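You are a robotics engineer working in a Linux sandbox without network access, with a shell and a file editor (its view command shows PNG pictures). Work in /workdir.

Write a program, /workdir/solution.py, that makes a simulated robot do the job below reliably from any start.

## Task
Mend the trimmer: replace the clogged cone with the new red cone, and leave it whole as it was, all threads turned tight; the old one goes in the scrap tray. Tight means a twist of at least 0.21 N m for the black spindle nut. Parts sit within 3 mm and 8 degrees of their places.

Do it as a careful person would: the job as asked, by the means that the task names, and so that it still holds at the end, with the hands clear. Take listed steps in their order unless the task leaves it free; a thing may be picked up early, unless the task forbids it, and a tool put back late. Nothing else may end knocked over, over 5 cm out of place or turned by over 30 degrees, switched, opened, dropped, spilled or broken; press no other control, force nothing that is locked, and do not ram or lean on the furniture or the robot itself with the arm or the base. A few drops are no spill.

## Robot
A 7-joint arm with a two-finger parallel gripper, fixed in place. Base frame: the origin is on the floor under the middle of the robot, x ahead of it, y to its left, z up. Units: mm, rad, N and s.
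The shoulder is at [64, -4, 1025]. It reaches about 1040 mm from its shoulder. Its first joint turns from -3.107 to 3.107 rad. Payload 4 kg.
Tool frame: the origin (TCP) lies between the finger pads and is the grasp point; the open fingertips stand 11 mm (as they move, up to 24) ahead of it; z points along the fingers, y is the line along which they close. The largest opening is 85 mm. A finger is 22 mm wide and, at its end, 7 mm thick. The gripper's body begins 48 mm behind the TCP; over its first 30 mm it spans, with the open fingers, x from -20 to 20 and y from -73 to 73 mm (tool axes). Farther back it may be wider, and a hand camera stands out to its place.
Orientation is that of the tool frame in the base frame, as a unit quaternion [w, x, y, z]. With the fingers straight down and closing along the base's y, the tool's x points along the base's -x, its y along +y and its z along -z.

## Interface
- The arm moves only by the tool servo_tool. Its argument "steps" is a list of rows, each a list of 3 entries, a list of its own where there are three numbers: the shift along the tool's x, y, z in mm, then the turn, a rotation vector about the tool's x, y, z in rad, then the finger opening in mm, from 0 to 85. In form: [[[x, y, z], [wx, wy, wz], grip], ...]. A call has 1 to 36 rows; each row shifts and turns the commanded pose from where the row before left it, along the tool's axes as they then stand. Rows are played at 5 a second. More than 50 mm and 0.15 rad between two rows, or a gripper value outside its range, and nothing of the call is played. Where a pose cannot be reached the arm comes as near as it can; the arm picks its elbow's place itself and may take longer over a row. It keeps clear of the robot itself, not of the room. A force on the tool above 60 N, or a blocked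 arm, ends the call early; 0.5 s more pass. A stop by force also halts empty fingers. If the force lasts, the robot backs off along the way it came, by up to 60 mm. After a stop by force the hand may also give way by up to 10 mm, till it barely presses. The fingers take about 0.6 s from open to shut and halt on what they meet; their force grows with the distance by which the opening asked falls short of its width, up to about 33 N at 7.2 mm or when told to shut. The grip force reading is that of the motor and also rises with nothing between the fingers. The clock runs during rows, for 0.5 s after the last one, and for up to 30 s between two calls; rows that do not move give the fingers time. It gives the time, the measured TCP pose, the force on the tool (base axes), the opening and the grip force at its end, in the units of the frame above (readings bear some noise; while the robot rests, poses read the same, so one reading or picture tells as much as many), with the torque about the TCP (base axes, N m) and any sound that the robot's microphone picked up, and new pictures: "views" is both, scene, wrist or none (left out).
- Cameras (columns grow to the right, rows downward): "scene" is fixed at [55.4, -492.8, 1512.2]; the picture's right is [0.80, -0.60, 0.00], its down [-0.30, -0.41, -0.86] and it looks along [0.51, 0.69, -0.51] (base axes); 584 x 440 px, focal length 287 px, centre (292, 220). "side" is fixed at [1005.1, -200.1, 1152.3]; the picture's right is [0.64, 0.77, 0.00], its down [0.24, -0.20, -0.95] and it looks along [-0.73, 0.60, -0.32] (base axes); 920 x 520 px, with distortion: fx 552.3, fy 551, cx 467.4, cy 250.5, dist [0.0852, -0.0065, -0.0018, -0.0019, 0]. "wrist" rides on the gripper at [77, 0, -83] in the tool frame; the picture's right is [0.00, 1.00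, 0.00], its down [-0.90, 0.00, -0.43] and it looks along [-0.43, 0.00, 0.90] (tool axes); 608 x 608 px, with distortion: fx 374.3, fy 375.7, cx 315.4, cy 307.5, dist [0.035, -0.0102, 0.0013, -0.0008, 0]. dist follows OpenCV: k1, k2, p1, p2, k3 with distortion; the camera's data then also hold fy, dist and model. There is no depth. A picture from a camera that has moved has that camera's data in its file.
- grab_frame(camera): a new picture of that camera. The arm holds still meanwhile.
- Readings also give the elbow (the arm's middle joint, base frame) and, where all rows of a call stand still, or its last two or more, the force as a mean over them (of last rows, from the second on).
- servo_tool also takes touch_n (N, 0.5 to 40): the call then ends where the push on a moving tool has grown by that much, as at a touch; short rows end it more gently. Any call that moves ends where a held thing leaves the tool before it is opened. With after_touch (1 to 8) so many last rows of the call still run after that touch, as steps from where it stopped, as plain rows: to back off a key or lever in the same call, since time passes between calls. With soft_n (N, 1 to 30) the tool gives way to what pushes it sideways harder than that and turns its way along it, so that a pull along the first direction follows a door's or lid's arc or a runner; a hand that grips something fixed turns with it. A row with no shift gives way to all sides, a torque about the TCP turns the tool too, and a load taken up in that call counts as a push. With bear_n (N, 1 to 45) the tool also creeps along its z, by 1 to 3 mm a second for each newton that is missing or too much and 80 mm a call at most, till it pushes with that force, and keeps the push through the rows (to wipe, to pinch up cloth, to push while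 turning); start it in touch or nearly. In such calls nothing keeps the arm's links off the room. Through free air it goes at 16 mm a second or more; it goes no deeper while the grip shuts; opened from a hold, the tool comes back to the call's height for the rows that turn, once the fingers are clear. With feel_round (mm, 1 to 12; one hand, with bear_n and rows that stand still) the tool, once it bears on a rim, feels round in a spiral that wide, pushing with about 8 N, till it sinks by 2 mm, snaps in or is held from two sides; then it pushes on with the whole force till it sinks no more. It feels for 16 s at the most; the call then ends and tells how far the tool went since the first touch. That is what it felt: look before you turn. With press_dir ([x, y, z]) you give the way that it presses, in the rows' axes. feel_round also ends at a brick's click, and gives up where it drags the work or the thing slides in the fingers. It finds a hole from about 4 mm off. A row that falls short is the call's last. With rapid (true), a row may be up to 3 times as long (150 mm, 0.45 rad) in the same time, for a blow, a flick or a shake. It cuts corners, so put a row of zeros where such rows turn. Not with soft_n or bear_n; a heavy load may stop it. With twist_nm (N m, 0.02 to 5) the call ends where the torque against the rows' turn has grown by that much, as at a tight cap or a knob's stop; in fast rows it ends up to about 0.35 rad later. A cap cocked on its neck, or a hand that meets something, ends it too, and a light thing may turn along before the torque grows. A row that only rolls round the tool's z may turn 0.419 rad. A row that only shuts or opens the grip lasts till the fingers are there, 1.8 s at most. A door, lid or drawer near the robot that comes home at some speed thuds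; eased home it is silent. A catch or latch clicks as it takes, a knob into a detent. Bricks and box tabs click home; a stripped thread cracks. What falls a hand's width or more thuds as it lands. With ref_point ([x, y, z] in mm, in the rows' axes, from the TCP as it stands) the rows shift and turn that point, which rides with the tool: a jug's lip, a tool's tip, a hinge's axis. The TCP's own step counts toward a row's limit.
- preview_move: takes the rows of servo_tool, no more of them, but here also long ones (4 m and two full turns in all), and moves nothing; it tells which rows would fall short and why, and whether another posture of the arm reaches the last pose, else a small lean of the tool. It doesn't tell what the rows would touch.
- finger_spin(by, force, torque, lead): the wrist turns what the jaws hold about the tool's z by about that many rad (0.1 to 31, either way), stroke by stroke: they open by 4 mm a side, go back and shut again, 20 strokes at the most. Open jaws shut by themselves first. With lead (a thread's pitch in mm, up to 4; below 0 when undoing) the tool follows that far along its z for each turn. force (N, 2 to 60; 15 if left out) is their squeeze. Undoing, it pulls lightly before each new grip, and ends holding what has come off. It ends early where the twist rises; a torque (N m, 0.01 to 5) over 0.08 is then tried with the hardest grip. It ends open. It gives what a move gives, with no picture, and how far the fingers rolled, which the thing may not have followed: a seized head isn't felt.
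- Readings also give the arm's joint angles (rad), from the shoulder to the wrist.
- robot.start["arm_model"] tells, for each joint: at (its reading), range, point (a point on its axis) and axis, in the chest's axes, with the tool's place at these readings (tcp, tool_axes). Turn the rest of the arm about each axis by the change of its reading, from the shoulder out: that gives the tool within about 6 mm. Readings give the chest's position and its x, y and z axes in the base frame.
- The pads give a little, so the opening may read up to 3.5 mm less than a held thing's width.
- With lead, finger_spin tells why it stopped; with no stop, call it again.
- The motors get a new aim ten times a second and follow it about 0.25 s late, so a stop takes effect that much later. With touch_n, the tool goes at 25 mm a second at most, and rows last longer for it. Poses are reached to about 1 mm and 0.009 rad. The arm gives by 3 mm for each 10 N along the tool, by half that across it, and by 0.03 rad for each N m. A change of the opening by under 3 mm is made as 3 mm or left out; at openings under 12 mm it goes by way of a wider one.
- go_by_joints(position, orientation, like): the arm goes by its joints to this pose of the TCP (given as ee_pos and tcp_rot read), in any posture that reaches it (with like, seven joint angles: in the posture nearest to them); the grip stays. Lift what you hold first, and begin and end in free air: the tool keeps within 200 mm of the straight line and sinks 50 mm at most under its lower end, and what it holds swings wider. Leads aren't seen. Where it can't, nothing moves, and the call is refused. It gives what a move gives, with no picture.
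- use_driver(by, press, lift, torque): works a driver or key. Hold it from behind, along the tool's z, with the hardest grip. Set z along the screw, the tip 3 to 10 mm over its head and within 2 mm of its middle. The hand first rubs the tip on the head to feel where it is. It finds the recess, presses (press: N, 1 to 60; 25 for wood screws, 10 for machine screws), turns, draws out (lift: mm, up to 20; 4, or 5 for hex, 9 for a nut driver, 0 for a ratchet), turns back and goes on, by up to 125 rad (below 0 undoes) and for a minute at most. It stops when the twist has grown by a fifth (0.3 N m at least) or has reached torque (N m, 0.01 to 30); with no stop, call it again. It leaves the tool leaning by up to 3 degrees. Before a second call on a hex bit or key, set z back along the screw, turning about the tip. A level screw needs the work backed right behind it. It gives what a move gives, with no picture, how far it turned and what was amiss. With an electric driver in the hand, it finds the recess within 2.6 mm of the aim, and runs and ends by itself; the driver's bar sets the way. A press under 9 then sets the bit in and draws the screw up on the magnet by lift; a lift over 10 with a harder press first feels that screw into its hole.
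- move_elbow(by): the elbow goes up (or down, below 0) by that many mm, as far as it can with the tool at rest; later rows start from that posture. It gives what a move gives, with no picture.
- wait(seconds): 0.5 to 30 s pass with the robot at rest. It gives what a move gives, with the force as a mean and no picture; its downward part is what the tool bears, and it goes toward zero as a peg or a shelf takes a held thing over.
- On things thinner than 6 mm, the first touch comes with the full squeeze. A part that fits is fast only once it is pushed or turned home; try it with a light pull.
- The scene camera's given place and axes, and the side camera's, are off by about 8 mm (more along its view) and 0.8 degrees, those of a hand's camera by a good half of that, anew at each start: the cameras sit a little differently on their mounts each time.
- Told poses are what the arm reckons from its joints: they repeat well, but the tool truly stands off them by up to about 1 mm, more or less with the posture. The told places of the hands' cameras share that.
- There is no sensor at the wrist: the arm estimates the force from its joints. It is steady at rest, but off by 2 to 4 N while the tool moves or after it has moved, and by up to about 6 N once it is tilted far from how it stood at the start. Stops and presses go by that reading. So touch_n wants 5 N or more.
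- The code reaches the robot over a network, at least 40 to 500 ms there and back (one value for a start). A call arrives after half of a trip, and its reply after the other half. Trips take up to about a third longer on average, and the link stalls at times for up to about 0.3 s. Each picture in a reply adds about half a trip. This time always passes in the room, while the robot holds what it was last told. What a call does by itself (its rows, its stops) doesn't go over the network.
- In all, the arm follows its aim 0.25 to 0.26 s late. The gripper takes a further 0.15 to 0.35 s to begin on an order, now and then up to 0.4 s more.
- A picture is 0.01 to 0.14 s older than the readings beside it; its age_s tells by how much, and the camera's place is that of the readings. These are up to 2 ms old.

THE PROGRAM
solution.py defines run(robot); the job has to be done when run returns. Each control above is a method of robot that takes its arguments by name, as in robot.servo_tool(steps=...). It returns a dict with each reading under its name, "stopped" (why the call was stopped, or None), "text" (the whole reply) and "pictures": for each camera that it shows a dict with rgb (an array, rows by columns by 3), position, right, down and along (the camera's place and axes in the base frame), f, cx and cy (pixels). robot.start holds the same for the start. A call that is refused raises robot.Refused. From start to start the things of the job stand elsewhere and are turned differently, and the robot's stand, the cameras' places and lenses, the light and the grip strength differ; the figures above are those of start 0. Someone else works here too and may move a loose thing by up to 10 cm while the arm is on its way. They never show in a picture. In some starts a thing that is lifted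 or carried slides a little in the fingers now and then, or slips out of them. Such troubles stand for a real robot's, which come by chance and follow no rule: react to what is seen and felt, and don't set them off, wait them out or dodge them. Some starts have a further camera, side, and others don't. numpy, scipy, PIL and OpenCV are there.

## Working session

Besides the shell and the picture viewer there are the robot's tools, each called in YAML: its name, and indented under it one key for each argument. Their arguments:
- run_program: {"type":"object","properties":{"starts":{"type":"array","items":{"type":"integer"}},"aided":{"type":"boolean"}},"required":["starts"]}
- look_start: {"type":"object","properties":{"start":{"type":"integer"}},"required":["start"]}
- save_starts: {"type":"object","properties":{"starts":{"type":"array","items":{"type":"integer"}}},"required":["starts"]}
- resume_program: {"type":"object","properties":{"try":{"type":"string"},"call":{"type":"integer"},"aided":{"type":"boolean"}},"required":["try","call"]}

Start 0 reads:
time: 0.0
ee_pos: [280.6, 250.5, 1154.3]
tcp_rot: [0.0, 0.0, 1.0, 0.0]
contact_force: [0.0, 0.3, -0.2]
torque: [-0.03, 0.0, 0.0]
grip_width: 85.1
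finger_force: 0.1
joint angles: [0.834, 0.047, -0.01, 1.463, 0.0, 1.632, 2.297]
elbow: [77.0, 11.1, 1445.1]
chest position: [-0.1, -0.2, 1024.8]
chest axes: [[1.0, 0.0004, 0.0], [-0.0004, 1.0, 0.0], [0.0, 0.0, 1.0]]
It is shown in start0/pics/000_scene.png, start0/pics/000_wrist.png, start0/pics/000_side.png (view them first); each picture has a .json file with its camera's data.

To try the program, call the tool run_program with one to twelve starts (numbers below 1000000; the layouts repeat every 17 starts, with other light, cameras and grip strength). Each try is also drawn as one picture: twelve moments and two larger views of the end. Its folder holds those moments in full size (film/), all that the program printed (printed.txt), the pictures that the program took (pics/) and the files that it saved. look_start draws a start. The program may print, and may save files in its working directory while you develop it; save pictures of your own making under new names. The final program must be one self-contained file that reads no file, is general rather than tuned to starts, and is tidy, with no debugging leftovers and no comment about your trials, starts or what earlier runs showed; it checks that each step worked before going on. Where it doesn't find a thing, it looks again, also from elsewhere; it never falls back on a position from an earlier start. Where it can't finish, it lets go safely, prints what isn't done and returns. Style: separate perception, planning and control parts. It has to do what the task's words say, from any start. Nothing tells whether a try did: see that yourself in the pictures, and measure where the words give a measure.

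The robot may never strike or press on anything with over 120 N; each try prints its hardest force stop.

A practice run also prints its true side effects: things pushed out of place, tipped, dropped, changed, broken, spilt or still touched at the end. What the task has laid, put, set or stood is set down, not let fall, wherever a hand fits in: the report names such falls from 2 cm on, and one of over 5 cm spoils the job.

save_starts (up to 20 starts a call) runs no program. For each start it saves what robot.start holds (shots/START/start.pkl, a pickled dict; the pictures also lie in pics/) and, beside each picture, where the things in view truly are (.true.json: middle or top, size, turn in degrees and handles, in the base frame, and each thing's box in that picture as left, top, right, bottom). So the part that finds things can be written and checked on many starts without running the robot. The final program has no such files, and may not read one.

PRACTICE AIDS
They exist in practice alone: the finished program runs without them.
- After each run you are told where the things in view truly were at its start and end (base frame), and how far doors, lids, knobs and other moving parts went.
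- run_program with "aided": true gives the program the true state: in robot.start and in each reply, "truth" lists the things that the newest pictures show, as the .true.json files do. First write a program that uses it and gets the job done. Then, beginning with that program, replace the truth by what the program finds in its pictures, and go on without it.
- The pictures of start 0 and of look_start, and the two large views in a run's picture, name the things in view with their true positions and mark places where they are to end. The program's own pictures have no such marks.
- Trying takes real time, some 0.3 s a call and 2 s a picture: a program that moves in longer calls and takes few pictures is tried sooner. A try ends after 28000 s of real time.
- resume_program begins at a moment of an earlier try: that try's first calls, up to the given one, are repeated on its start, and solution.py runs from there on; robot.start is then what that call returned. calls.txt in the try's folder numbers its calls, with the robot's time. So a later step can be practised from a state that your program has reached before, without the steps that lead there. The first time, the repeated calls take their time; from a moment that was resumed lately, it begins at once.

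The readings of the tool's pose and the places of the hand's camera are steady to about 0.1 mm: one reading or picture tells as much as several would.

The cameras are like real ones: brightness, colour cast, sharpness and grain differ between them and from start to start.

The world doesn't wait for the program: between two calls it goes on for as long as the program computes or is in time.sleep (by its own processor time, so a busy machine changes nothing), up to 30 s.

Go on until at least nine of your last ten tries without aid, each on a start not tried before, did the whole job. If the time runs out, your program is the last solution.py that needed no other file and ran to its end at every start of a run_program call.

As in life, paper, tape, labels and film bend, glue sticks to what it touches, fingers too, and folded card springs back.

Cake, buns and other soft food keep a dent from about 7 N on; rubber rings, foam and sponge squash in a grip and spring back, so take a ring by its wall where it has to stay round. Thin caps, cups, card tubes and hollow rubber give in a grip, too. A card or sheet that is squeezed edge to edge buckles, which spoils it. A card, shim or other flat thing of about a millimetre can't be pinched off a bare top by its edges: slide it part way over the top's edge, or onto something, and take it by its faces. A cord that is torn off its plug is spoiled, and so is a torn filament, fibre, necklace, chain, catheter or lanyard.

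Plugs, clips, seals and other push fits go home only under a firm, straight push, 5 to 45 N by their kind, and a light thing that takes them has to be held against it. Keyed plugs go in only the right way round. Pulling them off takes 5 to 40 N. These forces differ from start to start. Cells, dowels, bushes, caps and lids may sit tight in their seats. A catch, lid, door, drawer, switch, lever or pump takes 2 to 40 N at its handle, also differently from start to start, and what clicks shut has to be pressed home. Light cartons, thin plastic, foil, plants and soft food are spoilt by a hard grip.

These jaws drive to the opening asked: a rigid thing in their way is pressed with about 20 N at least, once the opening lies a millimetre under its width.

```bash
cd /workdir; ls -laR . | head -50; cat start0/pics/*.json; nproc; free -g
```

```text
.:
total 16
drwxr-xr-x  4 agent agent 4096 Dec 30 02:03 .
drwxr-xr-x 22 root  root  4096 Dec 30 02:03 ..
drwxr-xr-x  2 agent agent 4096 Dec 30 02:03 pics
drwxr-xr-x  3 agent agent 4096 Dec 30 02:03 start0

./pics:
total 8
drwxr-xr-x 2 agent agent 4096 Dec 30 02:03 .
drwxr-xr-x 4 agent agent 4096 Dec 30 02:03 ..

./start0:
total 12
drwxr-xr-x 3 agent agent 4096 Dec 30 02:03 .
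drwxr-xr-x 4 agent agent 4096 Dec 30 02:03 ..
drwxr-xr-x 2 agent agent 4096 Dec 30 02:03 pics

./start0/pics:
total 1368
drwxr-xr-x 2 agent agent   4096 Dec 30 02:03 .
drwxr-xr-x 3 agent agent   4096 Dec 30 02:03 ..
-rw-r--r-- 1 agent agent    195 Jan  1  1970 000_scene.json
-rw-r--r-- 1 agent agent 399425 Jan  1  1970 000_scene.png
-rw-r--r-- 1 agent agent    276 Jan  1  1970 000_side.json
-rw-r--r-- 1 agent agent 479016 Jan  1  1970 000_side.png
-rw-r--r-- 1 agent agent    267 Jan  1  1970 000_wrist.json
-rw-r--r-- 1 agent agent 496361 Jan  1  1970 000_wrist.png
{"position": [55.4, -492.8, 1512.2], "right": [0.8023, -0.597, 0.0], "down": [-0.3034, -0.4077, -0.8613], "along": [0.5142, 0.6909, -0.5082], "f": 287.4, "cx": 292.0, "cy": 220.0, "age_s": 0.102}{"position": [1005.1, -200.1, 1152.3], "right": [0.6369, 0.7709, 0.0], "down": [0.2441, -0.2017, -0.9485], "along": [-0.7313, 0.6042, -0.3166], "f": 552.3, "cx": 467.4, "cy": 250.5, "fy": 551.0, "dist": [0.0852, -0.0065, -0.0018, -0.0019, 0], "model": "radial", "age_s": 0.08}{"position": [204.6, 249.6, 1237.9], "right": [0.0006, 1.0, 0.0015], "down": [0.9029, -0.0012, 0.43], "along": [0.43, 0.0011, -0.9029], "f": 374.3, "cx": 315.4, "cy": 307.5, "fy": 375.7, "dist": [0.035, -0.0102, 0.0013, -0.0008, 0], "model": "radial", "age_s": 0.038}2
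               total        used        free      shared  buff/cache   available
Mem:               3           0           3           0           0           3
Swap:              0           0           0
```

View /workdir/start0/pics/000_scene.png

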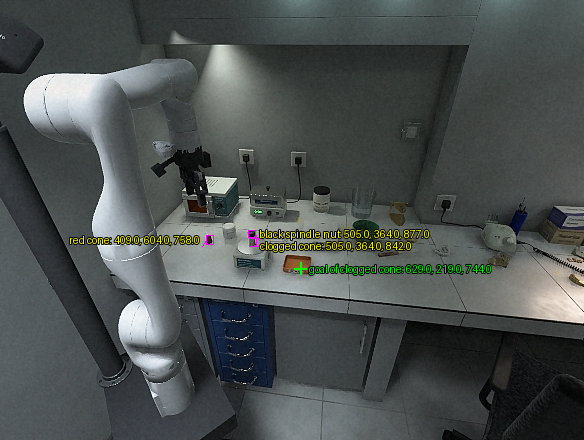

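View /workdir/start0/pics/000_wrist.png

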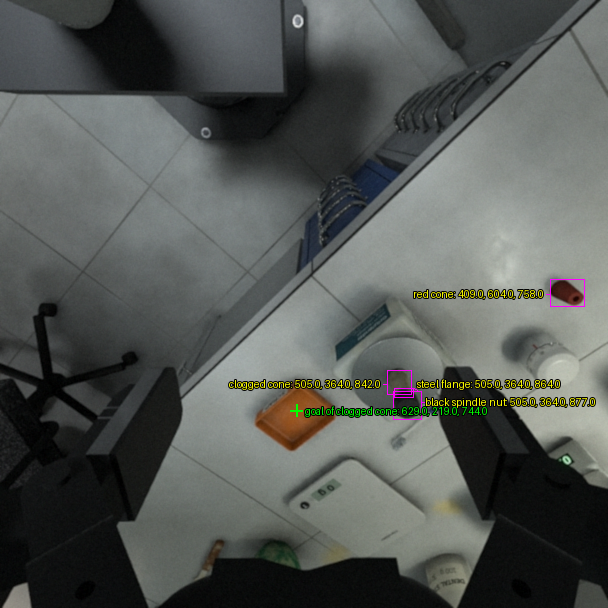

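View /workdir/start0/pics/000_side.png

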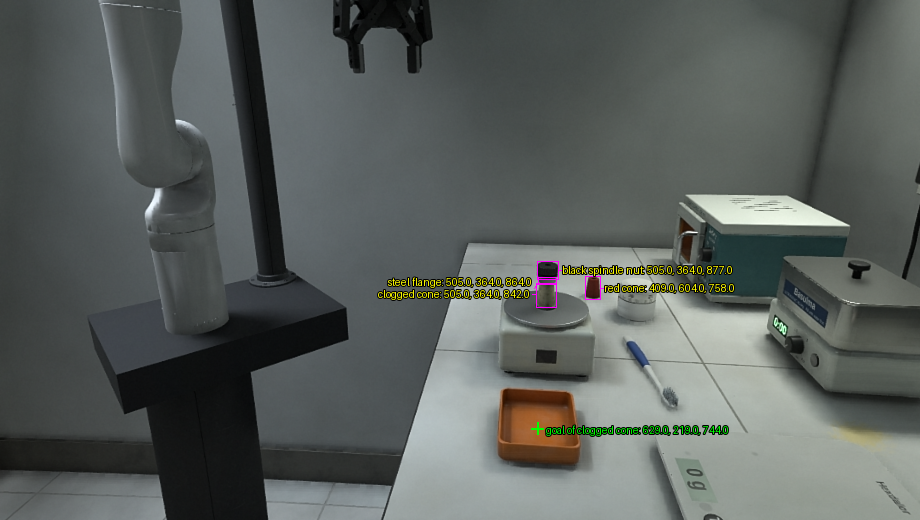

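save_starts:
  starts: [0,1,2,3,4,5,6,7,8,9,10,11,12,13,14,15,16]

```text
shots/0: start.pkl, pics/000_scene.true.json, pics/000_wrist.true.json, pics/000_side.true.json
shots/1: start.pkl, pics/000_scene.true.json, pics/000_wrist.true.json, pics/000_side.true.json
shots/2: start.pkl, pics/000_scene.true.json, pics/000_wrist.true.json, pics/000_side.true.json
shots/3: start.pkl, pics/000_scene.true.json, pics/000_wrist.true.json, pics/000_side.true.json
shots/4: start.pkl, pics/000_scene.true.json, pics/000_wrist.true.json, pics/000_side.true.json
shots/5: start.pkl, pics/000_scene.true.json, pics/000_wrist.true.json, pics/000_side.true.json
shots/6: start.pkl, pics/000_scene.true.json, pics/000_wrist.true.json, pics/000_side.true.json
shots/7: start.pkl, pics/000_scene.true.json, pics/000_wrist.true.json, pics/000_side.true.json
shots/8: start.pkl, pics/000_scene.true.json, pics/000_wrist.true.json, pics/000_side.true.json
shots/9: start.pkl, pics/000_scene.true.json, pics/000_wrist.true.json, pics/000_side.true.json
shots/10: start.pkl, pics/000_scene.true.json, pics/000_wrist.true.json, pics/000_side.true.json
shots/11: start.pkl, pics/000_scene.true.json, pics/000_wrist.true.json, pics/000_side.true.json
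shots/12: start.pkl, pics/000_scene.true.json, pics/000_wrist.true.json, pics/000_side.true.json
shots/13: start.pkl, pics/000_scene.true.json, pics/000_wrist.true.json, pics/000_side.true.json
shots/14: start.pkl, pics/000_scene.true.json, pics/000_wrist.true.json, pics/000_side.true.json
shots/15: start.pkl, pics/000_scene.true.json, pics/000_wrist.true.json, pics/000_side.true.json
shots/16: start.pkl, pics/000_scene.true.json, pics/000_wrist.true.json, pics/000_side.true.json
```

```bash
cd /workdir; ls -R shots/0; cat shots/0/pics/*.true.json; python3 -c "
import pickle
d=pickle.load(open('shots/0/start.pkl','rb'))
for k,v in d.items():
    if k=='pictures':
        for c,p in v.items(): print(c,{a:(b if a!='rgb' else b.shape) for a,b in p.items()})
    else: print(k,repr(v))
"; python3 -c "import cv2,scipy,numpy,sys;print(cv2.__version__,scipy.__version__,numpy.__version__,sys.version)"; pip list 2>/dev/null
```

```text
shots/0:
pics
start.pkl

shots/0/pics:
000_scene.json
000_scene.png
000_scene.true.json
000_side.json
000_side.png
000_side.true.json
000_wrist.json
000_wrist.png
000_wrist.true.json
{"time_s": 0.0, "things": [{"name": "red cone", "centre": [409.0, 604.0, 758.0], "size": [28.0, 28.0, 36.0], "yaw": -16.0, "tilt": 0, "foot_top_z": [740.0, 776.0], "box": [206, 235, 213, 244]}, {"name": "steel flange", "centre": [505.0, 364.0, 864.0], "size": [25.0, 25.0, 9.0], "yaw": -45.0, "tilt": 0, "foot_top_z": [860.0, 869.0]}, {"name": "black spindle nut", "centre": [505.0, 364.0, 877.0], "size": [30.0, 30.0, 16.0], "yaw": -45.0, "tilt": 0, "foot_top_z": [869.0, 885.0], "box": [248, 230, 255, 237]}, {"name": "clogged cone", "centre": [505.0, 364.0, 842.0], "size": [28.0, 28.0, 36.0], "yaw": -45.0, "tilt": 0, "foot_top_z": [824.0, 860.0], "box": [249, 238, 256, 246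]}, {"name": "scrap tray", "top": [629.0, 219.0, 744.0], "size": [104.0, 84.0], "yaw": -45.0}]}{"time_s": 0.0, "things": [{"name": "red cone", "centre": [409.0, 604.0, 758.0], "size": [28.0, 28.0, 36.0], "yaw": -16.0, "tilt": 0, "foot_top_z": [740.0, 776.0], "box": [585, 276, 600, 299]}, {"name": "steel flange", "centre": [505.0, 364.0, 864.0], "size": [25.0, 25.0, 9.0], "yaw": -45.0, "tilt": 0, "foot_top_z": [860.0, 869.0], "box": [538, 277, 556, 284]}, {"name": "black spindle nut", "centre": [505.0, 364.0, 877.0], "size": [30.0, 30.0, 16.0], "yaw": -45.0, "tilt": 0, "foot_top_z": [869.0, 885.0], "box": [537, 261, 558, 279]}, {"name": "clogged cone", "centre": [505.0, 364.0, 842.0], "size": [28.0, 28.0, 36.0], "yaw": -45.0, "tilt": 0, "foot_top_z": [824.0, 860.0], "box": [536, 283, 556, 307]}, {"name": "scrap tray", "top": [629.0, 219.0, 744.0], "size": [104.0, 84.0], "yaw": -45.0}]}{"time_s": 0.0, "things": [{"name": "red cone", "centre": [409.0, 604.0, 758.0], "size": [28.0, 28.0, 36.0], "yaw": -16.0, "tilt": 0, "foot_top_z": [740.0, 776.0], "box": [550, 279, 584, 306]}, {"name": "steel flange", "centre": [505.0, 364.0, 864.0], "size": [25.0, 25.0, 9.0], "yaw": -45.0, "tilt": 0, "foot_top_z": [860.0, 869.0], "box": [394, 388, 413, 397]}, {"name": "black spindle nut", "centre": [505.0, 364.0, 877.0], "size": [30.0, 30.0, 16.0], "yaw": -45.0, "tilt": 0, "foot_top_z": [869.0, 885.0], "box": [393, 391, 421, 419]}, {"name": "clogged cone", "centre": [505.0, 364.0, 842.0], "size": [28.0, 28.0, 36.0], "yaw": -45.0, "tilt": 0, "foot_top_z": [824.0, 860.0], "box": [387, 370, 411, 394]}, {"name": "scrap tray", "top": [629.0, 219.0, 744.0], "size": [104.0, 84.0], "yaw": -45.0}]}stopped None
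text 'time: 0.0\nee_pos: [280.6, 250.5, 1154.3]\ntcp_rot: [0.0, 0.0, 1.0, 0.0]\ncontact_force: [0.0, 0.3, -0.2]\ntorque: [-0.03, 0.0, 0.0]\ngrip_width: 85.1\nfinger_force: 0.1\njoint angles: [0.834, 0.047, -0.01, 1.463, 0.0, 1.632, 2.297]\nelbow: [77.0, 11.1, 1445.1]\nchest position: [-0.1, -0.2, 1024.8]\nchest axes: [[1.0, 0.0004, 0.0], [-0.0004, 1.0, 0.0], [0.0, 0.0, 1.0]]'
time 0.0
ee_pos [280.6, 250.5, 1154.3]
tcp_rot [0.0, 0.0, 1.0, 0.0]
contact_force [0.0, 0.3, -0.2]
torque [-0.03, 0.0, 0.0]
grip_width 85.1
finger_force 0.1
joint angles [0.834, 0.047, -0.01, 1.463, 0.0, 1.632, 2.297]
elbow [77.0, 11.1, 1445.1]
chest position [-0.1, -0.2, 1024.8]
chest axes [[1.0, 0.0004, 0.0], [-0.0004, 1.0, 0.0], [0.0, 0.0, 1.0]]
scene {'position': array([  55.4, -492.8, 1512.2]), 'right': array([ 0.8023, -0.597 ,  0.    ]), 'down': array([-0.3034, -0.4077, -0.8613]), 'along': array([ 0.5142,  0.6909, -0.5082]), 'f': 287.4, 'cx': 292.0, 'cy': 220.0, 'age_s': 0.102, 'rgb': (440, 584, 3)}
wrist {'position': array([ 204.6,  249.6, 1237.9]), 'right': array([6.0e-04, 1.0e+00, 1.5e-03]), 'down': array([ 0.9029, -0.0012,  0.43  ]), 'along': array([ 0.43  ,  0.0011, -0.9029]), 'f': 374.3, 'cx': 315.4, 'cy': 307.5, 'fy': 375.7, 'dist': array([ 0.035 , -0.0102,  0.0013, -0.0008,  0.    ]), 'model': 'radial', 'age_s': 0.038, 'rgb': (608, 608, 3)}
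side {'position': array([1005.1, -200.1, 1152.3]), 'right': array([0.6369, 0.7709, 0.    ]), 'down': array([ 0.2441, -0.2017, -0.9485]), 'along': array([-0.7313,  0.6042, -0.3166]), 'f': 552.3, 'cx': 467.4, 'cy': 250.5, 'fy': 551.0, 'dist': array([ 0.0852, -0.0065, -0.0018, -0.0019,  0.    ]), 'model': 'radial', 'age_s': 0.08, 'rgb': (520, 920, 3)}
arm_model {'at': [0.83427, 0.04782, -0.0103, 1.46293, 0.00052, 1.63101, 2.29668], 'range': [[-3.05433, 3.05433], [-2.19911, 2.19911], [-3.05433, 3.05433], [0.03491, 2.53073], [-3.05433, 3.05433], [-2.04204, 2.04204], [-3.05433, 3.05433]], 'point': [[60.0, 0.0, -128.4], [64.0, -3.6, 0.0], [75.5, -0.5, 210.1], [77.4, 11.2, 420.3], [210.8, 171.0, 432.8], [280.9, 250.2, 439.2], [280.8, 250.3, 271.7]], 'axis': [[0.0, 0.0, 1.0], [-0.7409, 0.6717, 0.0], [-0.0321, -0.0354, -0.9989], [-0.7477, 0.664, 0.0005], [-0.6629, -0.7463, -0.06], [-0.7477, 0.6641, 0.0], [0.0002, 0.0001, 1.0]], 'slides': [False, False, False, False, False, False, False], 'tcp': [280.7, 250.3, 129.7], 'tool_axes': [[-1.0, 0.0004, 0.0002], [0.0004, 1.0, -0.0001], [-0.0002, -0.0001, -1.0]]}
4.12.0 1.16.1 2.3.5 3.13.15 (main, Aug  5 2026, 12:25:43) [GCC 15.3.0]
```

```bash
cd /workdir; cat > summ.py <<'E'
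import pickle,json,glob,sys,os
for s in sorted(int(x) for x in os.listdir('shots')):
    d=pickle.load(open(f'shots/{s}/start.pkl','rb'))
    print('==',s,d['ee_pos'],d['tcp_rot'],list(d['pictures']),d['arm_model']['point'][1],d['chest position'], d['joint angles'])
    T={}
    for f in glob.glob(f'shots/{s}/pics/*.true.json'):
        for t in json.load(open(f))['things']:
            T.setdefault(t['name'],dict(t,seen=[]))
            if 'box' in t: T[t['name']]['seen'].append(f.split('_')[-1][:-10])
    for t in T.values():
        t.pop('box',None); print('   ',*t.values())
E
python3 summ.py
```

```text
== 0 [280.6, 250.5, 1154.3] [0.0, 0.0, 1.0, 0.0] ['scene', 'wrist', 'side'] [64.0, -3.6, 0.0] [-0.1, -0.2, 1024.8] [0.834, 0.047, -0.01, 1.463, 0.0, 1.632, 2.297]
    red cone [409.0, 604.0, 758.0] [28.0, 28.0, 36.0] -16.0 0 [740.0, 776.0] ['wrist', 'side', 'scene']
    steel flange [505.0, 364.0, 864.0] [25.0, 25.0, 9.0] -45.0 0 [860.0, 869.0] ['wrist', 'side']
    black spindle nut [505.0, 364.0, 877.0] [30.0, 30.0, 16.0] -45.0 0 [869.0, 885.0] ['wrist', 'side', 'scene']
    clogged cone [505.0, 364.0, 842.0] [28.0, 28.0, 36.0] -45.0 0 [824.0, 860.0] ['wrist', 'side', 'scene']
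    scrap tray [629.0, 219.0, 744.0] [104.0, 84.0] -45.0 []
== 1 [302.4, 337.5, 1066.6] [0.0, 0.0, 1.0, 0.0] ['scene', 'wrist', 'side'] [64.3, -3.2, 0.0] [-0.1, 0.1, 1024.7] [0.934, 0.255, -0.012, 1.494, 0.003, 1.391, 2.194]
    red cone [394.0, 518.0, 758.0] [28.0, 28.0, 36.0] 156.0 0 [740.0, 776.0] ['wrist', 'side', 'scene']
    steel flange [611.0, 400.0, 864.0] [25.0, 25.0, 9.0] -45.0 0 [860.0, 869.0] ['wrist', 'side']
    black spindle nut [611.0, 400.0, 877.0] [30.0, 30.0, 16.0] -45.0 0 [869.0, 885.0] ['wrist', 'side', 'scene']
    clogged cone [611.0, 400.0, 842.0] [28.0, 28.0, 36.0] -45.0 0 [824.0, 860.0] ['wrist', 'side', 'scene']
    scrap tray [735.0, 255.0, 744.0] [104.0, 84.0] -45.0 []
    arch trimmer [611.0, 400.0, 811.0] [132.0, 132.0, 141.0] -45.0 0 [740.0, 881.0] ['wrist', 'side', 'scene']
== 2 [361.1, 106.7, 1151.1] [0.0, 0.0, 1.0, 0.0] ['scene', 'wrist', 'side'] [64.4, 3.2, 0.0] [0.1, 0.0, 1024.7] [2.197, -0.454, 1.255, 1.538, 0.436, 1.738, 2.243]
    red cone [452.0, 488.0, 758.0] [28.0, 28.0, 36.0] 12.0 0 [740.0, 776.0] ['wrist', 'side', 'scene']
    steel flange [505.0, 364.0, 864.0] [25.0, 25.0, 9.0] -45.0 0 [860.0, 869.0] ['wrist']
    black spindle nut [505.0, 364.0, 877.0] [30.0, 30.0, 16.0] -45.0 0 [869.0, 885.0] ['wrist', 'side', 'scene']
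    clogged cone [505.0, 364.0, 842.0] [28.0, 28.0, 36.0] -45.0 0 [824.0, 860.0] ['wrist', 'side', 'scene']
    scrap tray [629.0, 219.0, 744.0] [104.0, 84.0] -45.0 []
== 3 [427.7, 169.1, 1091.2] [0.0, 0.0, 1.0, 0.0] ['scene', 'wrist', 'side'] [59.3, -5.3, 0.0] [0.1, 0.2, 1024.9] [-0.124, 0.302, -0.763, 1.442, 0.209, 1.48, 2.506]
    red cone [460.0, 331.0, 758.0] [28.0, 28.0, 36.0] -10.0 0 [740.0, 776.0] ['wrist', 'side', 'scene']
    steel flange [576.0, 294.0, 864.0] [25.0, 25.0, 9.0] -45.0 0 [860.0, 869.0] ['wrist', 'side']
    black spindle nut [576.0, 294.0, 877.0] [30.0, 30.0, 16.0] -45.0 0 [869.0, 885.0] ['wrist', 'side', 'scene']
    clogged cone [576.0, 294.0, 842.0] [28.0, 28.0, 36.0] -45.0 0 [824.0, 860.0] ['wrist', 'side', 'scene']
    scrap tray [700.0, 149.0, 744.0] [104.0, 84.0] -45.0 ['wrist', 'side', 'scene']
    arch trimmer [576.0, 294.0, 811.0] [132.0, 132.0, 141.0] -45.0 0 [740.0, 881.0] ['wrist', 'side', 'scene']
== 4 [264.5, 376.0, 1073.1] [0.0, 0.0, 1.0, 0.0] ['scene', 'wrist', 'side'] [64.6, -2.7, 0.0] [0.0, 0.1, 1024.7] [1.038, 0.283, -0.042, 1.435, 0.012, 1.422, 2.059]
    red cone [372.0, 561.0, 758.0] [28.0, 28.0, 36.0] -17.0 0 [740.0, 776.0] ['wrist', 'side', 'scene']
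    steel flange [541.0, 470.0, 864.0] [25.0, 25.0, 9.0] -45.0 0 [860.0, 869.0] ['wrist', 'side']
    black spindle nut [541.0, 470.0, 877.0] [30.0, 30.0, 16.0] -45.0 0 [869.0, 885.0] ['wrist', 'side', 'scene']
    clogged cone [541.0, 470.0, 842.0] [28.0, 28.0, 36.0] -45.0 0 [824.0, 860.0] ['wrist', 'side', 'scene']
    scrap tray [665.0, 325.0, 744.0] [104.0, 84.0] -45.0 []
    arch trimmer [541.0, 470.0, 811.0] [132.0, 132.0, 141.0] -45.0 0 [740.0, 881.0] ['wrist', 'side', 'scene']
== 5 [429.5, 81.1, 1109.4] [-0.001, 0.0, 1.0, 0.0] ['scene', 'wrist', 'side'] [57.6, -4.8, 0.0] [-0.1, 0.1, 1024.9] [-0.457, 0.246, -0.873, 1.463, 0.187, 1.52, 2.733]
    red cone [397.0, 354.0, 758.0] [28.0, 28.0, 36.0] -74.0 0 [740.0, 776.0] ['wrist', 'side', 'scene']
    steel flange [505.0, 294.0, 864.0] [25.0, 25.0, 9.0] -45.0 0 [860.0, 869.0] ['wrist', 'side']
    black spindle nut [505.0, 294.0, 877.0] [30.0, 30.0, 16.0] -45.0 0 [869.0, 885.0] ['wrist', 'side', 'scene']
    clogged cone [505.0, 294.0, 842.0] [28.0, 28.0, 36.0] -45.0 0 [824.0, 860.0] ['wrist', 'side', 'scene']
    scrap tray [629.0, 149.0, 744.0] [104.0, 84.0] -45.0 ['wrist', 'side', 'scene']
    arch trimmer [505.0, 294.0, 811.0] [132.0, 132.0, 141.0] -45.0 0 [740.0, 881.0] ['wrist', 'side', 'scene']
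== 6 [349.5, -298.9, 1156.0] [0.0, 0.0, 1.0, 0.0] ['scene', 'wrist', 'side'] [56.8, -4.3, 0.0] [0.1, -0.1, 1024.7] [-0.641, 0.246, 0.232, 1.225, -0.058, 1.677, -2.281]
    red cone [599.0, 115.0, 758.0] [28.0, 28.0, 36.0] 85.0 0 [740.0, 776.0] ['wrist', 'side', 'scene']
    steel flange [565.0, 0.0, 864.0] [25.0, 25.0, 9.0] -90.0 0 [860.0, 869.0] ['wrist', 'side']
    black spindle nut [565.0, 0.0, 877.0] [30.0, 30.0, 16.0] -90.0 0 [869.0, 885.0] ['wrist', 'side', 'scene']
    clogged cone [565.0, 0.0, 842.0] [28.0, 28.0, 36.0] -90.0 0 [824.0, 860.0] ['wrist', 'side', 'scene']
    scrap tray [550.0, -190.0, 744.0] [104.0, 84.0] -90.0 []
== 7 [459.8, -25.0, 1079.7] [0.0, -0.002, 1.0, -0.001] ['scene', 'wrist', 'side'] [64.2, -3.4, 0.0] [0.0, -0.0, 1024.8] [0.888, 0.599, 1.656, 1.536, -0.599, 1.646, -2.407]
    red cone [303.0, 335.0, 758.0] [28.0, 28.0, 36.0] 160.0 0 [740.0, 776.0] ['side', 'scene']
    steel flange [399.0, 400.0, 864.0] [25.0, 25.0, 9.0] -45.0 0 [860.0, 869.0] ['side']
    black spindle nut [399.0, 400.0, 877.0] [30.0, 30.0, 16.0] -45.0 0 [869.0, 885.0] ['side', 'scene']
    clogged cone [399.0, 400.0, 842.0] [28.0, 28.0, 36.0] -45.0 0 [824.0, 860.0] ['side', 'scene']
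    scrap tray [523.0, 255.0, 744.0] [104.0, 84.0] -45.0 ['wrist', 'side', 'scene']
== 8 [334.9, 171.7, 1124.9] [0.0, -0.001, 1.0, 0.0] ['scene', 'wrist', 'side'] [61.8, -5.1, 0.0] [0.1, -0.1, 1024.8] [0.347, 0.03, -0.213, 1.576, 0.007, 1.536, 2.581]
    red cone [481.0, 512.0, 758.0] [28.0, 28.0, 36.0] -83.0 0 [740.0, 776.0] ['wrist', 'side', 'scene']
    steel flange [541.0, 400.0, 864.0] [25.0, 25.0, 9.0] -45.0 0 [860.0, 869.0] ['wrist', 'side']
    black spindle nut [541.0, 400.0, 877.0] [30.0, 30.0, 16.0] -45.0 0 [869.0, 885.0] ['wrist', 'side', 'scene']
    clogged cone [541.0, 400.0, 842.0] [28.0, 28.0, 36.0] -45.0 0 [824.0, 860.0] ['wrist', 'side', 'scene']
    scrap tray [665.0, 255.0, 744.0] [104.0, 84.0] -45.0 []
== 9 [517.3, 167.0, 1094.3] [0.001, 0.001, 1.0, -0.001] ['scene', 'wrist', 'side'] [59.8, -5.4, 0.0] [-0.0, 0.1, 1025.0] [-0.038, 0.508, -0.71, 1.147, 0.325, 1.593, 2.543]
    red cone [683.0, 118.0, 758.0] [28.0, 28.0, 36.0] 143.0 0 [740.0, 776.0] ['wrist', 'side', 'scene']
    steel flange [665.0, 0.0, 864.0] [25.0, 25.0, 9.0] -90.0 0 [860.0, 869.0] ['wrist']
    black spindle nut [665.0, 0.0, 877.0] [30.0, 30.0, 16.0] -90.0 0 [869.0, 885.0] ['wrist', 'side', 'scene']
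    clogged cone [665.0, 0.0, 842.0] [28.0, 28.0, 36.0] -90.0 0 [824.0, 860.0] ['wrist', 'side', 'scene']
    scrap tray [650.0, -190.0, 744.0] [104.0, 84.0] -90.0 []
    arch trimmer [665.0, 0.0, 811.0] [132.0, 132.0, 141.0] -90.0 0 [740.0, 881.0] ['wrist', 'side', 'scene']
    dial [830.0, 160.0, 788.0] turns [0.0, 0.0, -1.0] [830.0, 160.0, 779.0] 0.0 [0.0, 355.0] ['wrist', 'side', 'scene']
== 10 [447.9, -24.6, 1066.4] [0.0, -0.001, 1.0, 0.0] ['scene', 'wrist', 'side'] [56.0, 3.6, 0.0] [0.0, 0.0, 1024.7] [-2.313, -0.621, -1.51, 1.552, -0.62, 1.621, -2.361]
    red cone [502.0, 435.0, 758.0] [28.0, 28.0, 36.0] -179.0 0 [740.0, 776.0] ['side', 'scene']
    black spindle nut [576.0, 364.0, 877.0] [30.0, 30.0, 16.0] -45.0 0 [869.0, 885.0] ['side', 'scene']
    clogged cone [576.0, 364.0, 842.0] [28.0, 28.0, 36.0] -45.0 0 [824.0, 860.0] ['side', 'scene']
    scrap tray [700.0, 219.0, 744.0] [104.0, 84.0] -45.0 []
== 11 [273.7, 369.8, 1074.4] [0.001, 0.0, 1.0, 0.0] ['scene', 'wrist', 'side'] [64.6, -2.8, 0.0] [0.1, 0.1, 1025.0] [1.019, 0.279, -0.033, 1.436, 0.01, 1.424, 2.087]
    red cone [483.0, 516.0, 758.0] [28.0, 28.0, 36.0] 61.0 0 [740.0, 776.0] ['wrist', 'side', 'scene']
    steel flange [612.0, 329.0, 864.0] [25.0, 25.0, 9.0] -45.0 0 [860.0, 869.0] ['wrist', 'side']
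    black spindle nut [612.0, 329.0, 877.0] [30.0, 30.0, 16.0] -45.0 0 [869.0, 885.0] ['wrist', 'side', 'scene']
    clogged cone [612.0, 329.0, 842.0] [28.0, 28.0, 36.0] -45.0 0 [824.0, 860.0] ['wrist', 'side', 'scene']
    scrap tray [735.0, 184.0, 744.0] [104.0, 84.0] -45.0 []
    arch trimmer [612.0, 329.0, 811.0] [132.0, 132.0, 141.0] -45.0 0 [740.0, 881.0] ['wrist', 'side', 'scene']
== 12 [202.9, 316.2, 1115.7] [-0.001, -0.001, 1.0, 0.0] ['scene', 'wrist', 'side'] [64.9, -2.3, 0.0] [-0.1, -0.2, 1024.8] [1.136, 0.08, -0.007, 1.55, 0.0, 1.511, 2.0]
    red cone [401.0, 500.0, 758.0] [28.0, 28.0, 36.0] -113.0 0 [740.0, 776.0] ['wrist', 'side', 'scene']
    steel flange [541.0, 400.0, 864.0] [25.0, 25.0, 9.0] -45.0 0 [860.0, 869.0] ['wrist', 'side']
    black spindle nut [541.0, 400.0, 877.0] [30.0, 30.0, 16.0] -45.0 0 [869.0, 885.0] ['wrist', 'side', 'scene']
    clogged cone [541.0, 400.0, 842.0] [28.0, 28.0, 36.0] -45.0 0 [824.0, 860.0] ['wrist', 'side', 'scene']
    scrap tray [665.0, 255.0, 744.0] [104.0, 84.0] -45.0 []
== 13 [364.5, 280.4, 1106.2] [0.0, -0.001, 1.0, 0.0] ['scene', 'wrist', 'side'] [63.6, -4.0, 0.0] [-0.0, 0.3, 1024.7] [0.728, 0.241, -0.016, 1.388, 0.003, 1.513, 2.398]
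    red cone [416.0, 487.0, 758.0] [28.0, 28.0, 36.0] 163.0 0 [740.0, 776.0] ['wrist', 'side', 'scene']
    steel flange [541.0, 400.0, 864.0] [25.0, 25.0, 9.0] -45.0 0 [860.0, 869.0] ['wrist', 'side']
    black spindle nut [541.0, 400.0, 877.0] [30.0, 30.0, 16.0] -45.0 0 [869.0, 885.0] ['wrist', 'side', 'scene']
    clogged cone [541.0, 400.0, 842.0] [28.0, 28.0, 36.0] -45.0 0 [824.0, 860.0] ['wrist', 'side', 'scene']
    scrap tray [665.0, 255.0, 744.0] [104.0, 84.0] -45.0 []
    arch trimmer [541.0, 400.0, 811.0] [132.0, 132.0, 141.0] -45.0 0 [740.0, 881.0] ['wrist', 'side', 'scene']
== 14 [334.4, 290.1, 1124.9] [0.0, -0.001, 1.0, 0.0] ['scene', 'wrist', 'side'] [63.9, -3.7, 0.0] [0.2, 0.1, 1024.9] [0.815, 0.202, 0.009, 1.377, -0.002, 1.562, 2.335]
    red cone [454.0, 542.0, 758.0] [28.0, 28.0, 36.0] 122.0 0 [740.0, 776.0] ['wrist', 'side', 'scene']
    black spindle nut [541.0, 470.0, 877.0] [30.0, 30.0, 16.0] -45.0 0 [869.0, 885.0] ['side', 'scene']
    clogged cone [541.0, 470.0, 842.0] [28.0, 28.0, 36.0] -45.0 0 [824.0, 860.0] ['wrist', 'side', 'scene']
    scrap tray [665.0, 326.0, 744.0] [104.0, 84.0] -45.0 []
    arch trimmer [541.0, 470.0, 811.0] [132.0, 132.0, 141.0] -45.0 0 [740.0, 881.0] ['wrist', 'side', 'scene']
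== 15 [182.4, 328.5, 1096.8] [0.0, 0.0, 1.0, 0.0] ['scene', 'wrist', 'side'] [65.0, -2.0, 0.0] [0.0, -0.1, 1024.8] [1.182, 0.093, -0.031, 1.597, 0.003, 1.452, 1.929]
    red cone [319.0, 480.0, 758.0] [28.0, 28.0, 36.0] -175.0 0 [740.0, 776.0] ['wrist', 'side', 'scene']
    steel flange [470.0, 400.0, 864.0] [25.0, 25.0, 9.0] -45.0 0 [860.0, 869.0] ['wrist', 'side']
    black spindle nut [470.0, 400.0, 877.0] [30.0, 30.0, 16.0] -45.0 0 [869.0, 885.0] ['wrist', 'side', 'scene']
    clogged cone [470.0, 400.0, 842.0] [28.0, 28.0, 36.0] -45.0 0 [824.0, 860.0] ['wrist', 'side', 'scene']
    scrap tray [594.0, 255.0, 744.0] [104.0, 84.0] -45.0 []
    arch trimmer [470.0, 400.0, 811.0] [132.0, 132.0, 141.0] -45.0 0 [740.0, 881.0] ['wrist', 'side', 'scene']
== 16 [151.5, 344.5, 1154.1] [0.0, 0.0, 1.0, 0.001] ['scene', 'wrist', 'side'] [65.2, -1.4, 0.0] [-0.1, 0.0, 1024.8] [1.299, 0.101, -0.01, 1.407, 0.002, 1.634, 1.833]
    red cone [374.0, 685.0, 758.0] [28.0, 28.0, 36.0] -152.0 0 [740.0, 776.0] ['wrist', 'side', 'scene']
    steel flange [541.0, 470.0, 864.0] [25.0, 25.0, 9.0] -45.0 0 [860.0, 869.0] ['wrist', 'side']
    black spindle nut [541.0, 470.0, 877.0] [30.0, 30.0, 16.0] -45.0 0 [869.0, 885.0] ['wrist', 'side', 'scene']
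    clogged cone [541.0, 470.0, 842.0] [28.0, 28.0, 36.0] -45.0 0 [824.0, 860.0] ['wrist', 'side', 'scene']
    scrap tray [665.0, 326.0, 744.0] [104.0, 84.0] -45.0 []
```

```bash
cd /workdir; cat > mont.py <<'E'
import cv2,numpy as np,pickle
def mont(ims,cols,path):
    h=max(i.shape[0] for i in ims);w=max(i.shape[1] for i in ims)
    rows=(len(ims)+cols-1)//cols
    M=np.zeros((rows*h,cols*w,3),np.uint8)
    for k,i in enumerate(ims):
        M[k//cols*h:k//cols*h+i.shape[0],k%cols*w:k%cols*w+i.shape[1]]=i
    cv2.imwrite(path,M)
if __name__=='__main__':
    for cam,cols in(('wrist',3),('side',2),('scene',3)):
        ims=[]
        for s in range(17):
            d=pickle.load(open(f'shots/{s}/start.pkl','rb'))
            im=d['pictures'][cam]['rgb'][...,::-1].copy()
            cv2.putText(im,str(s),(5,25),0,1,(0,255,255),2)
            ims.append(im)
        mont(ims[:9],cols,f'/tmp/{cam}_a.png');mont(ims[9:],cols,f'/tmp/{cam}_b.png')
E
python3 mont.py
```

```text
(no output)
```

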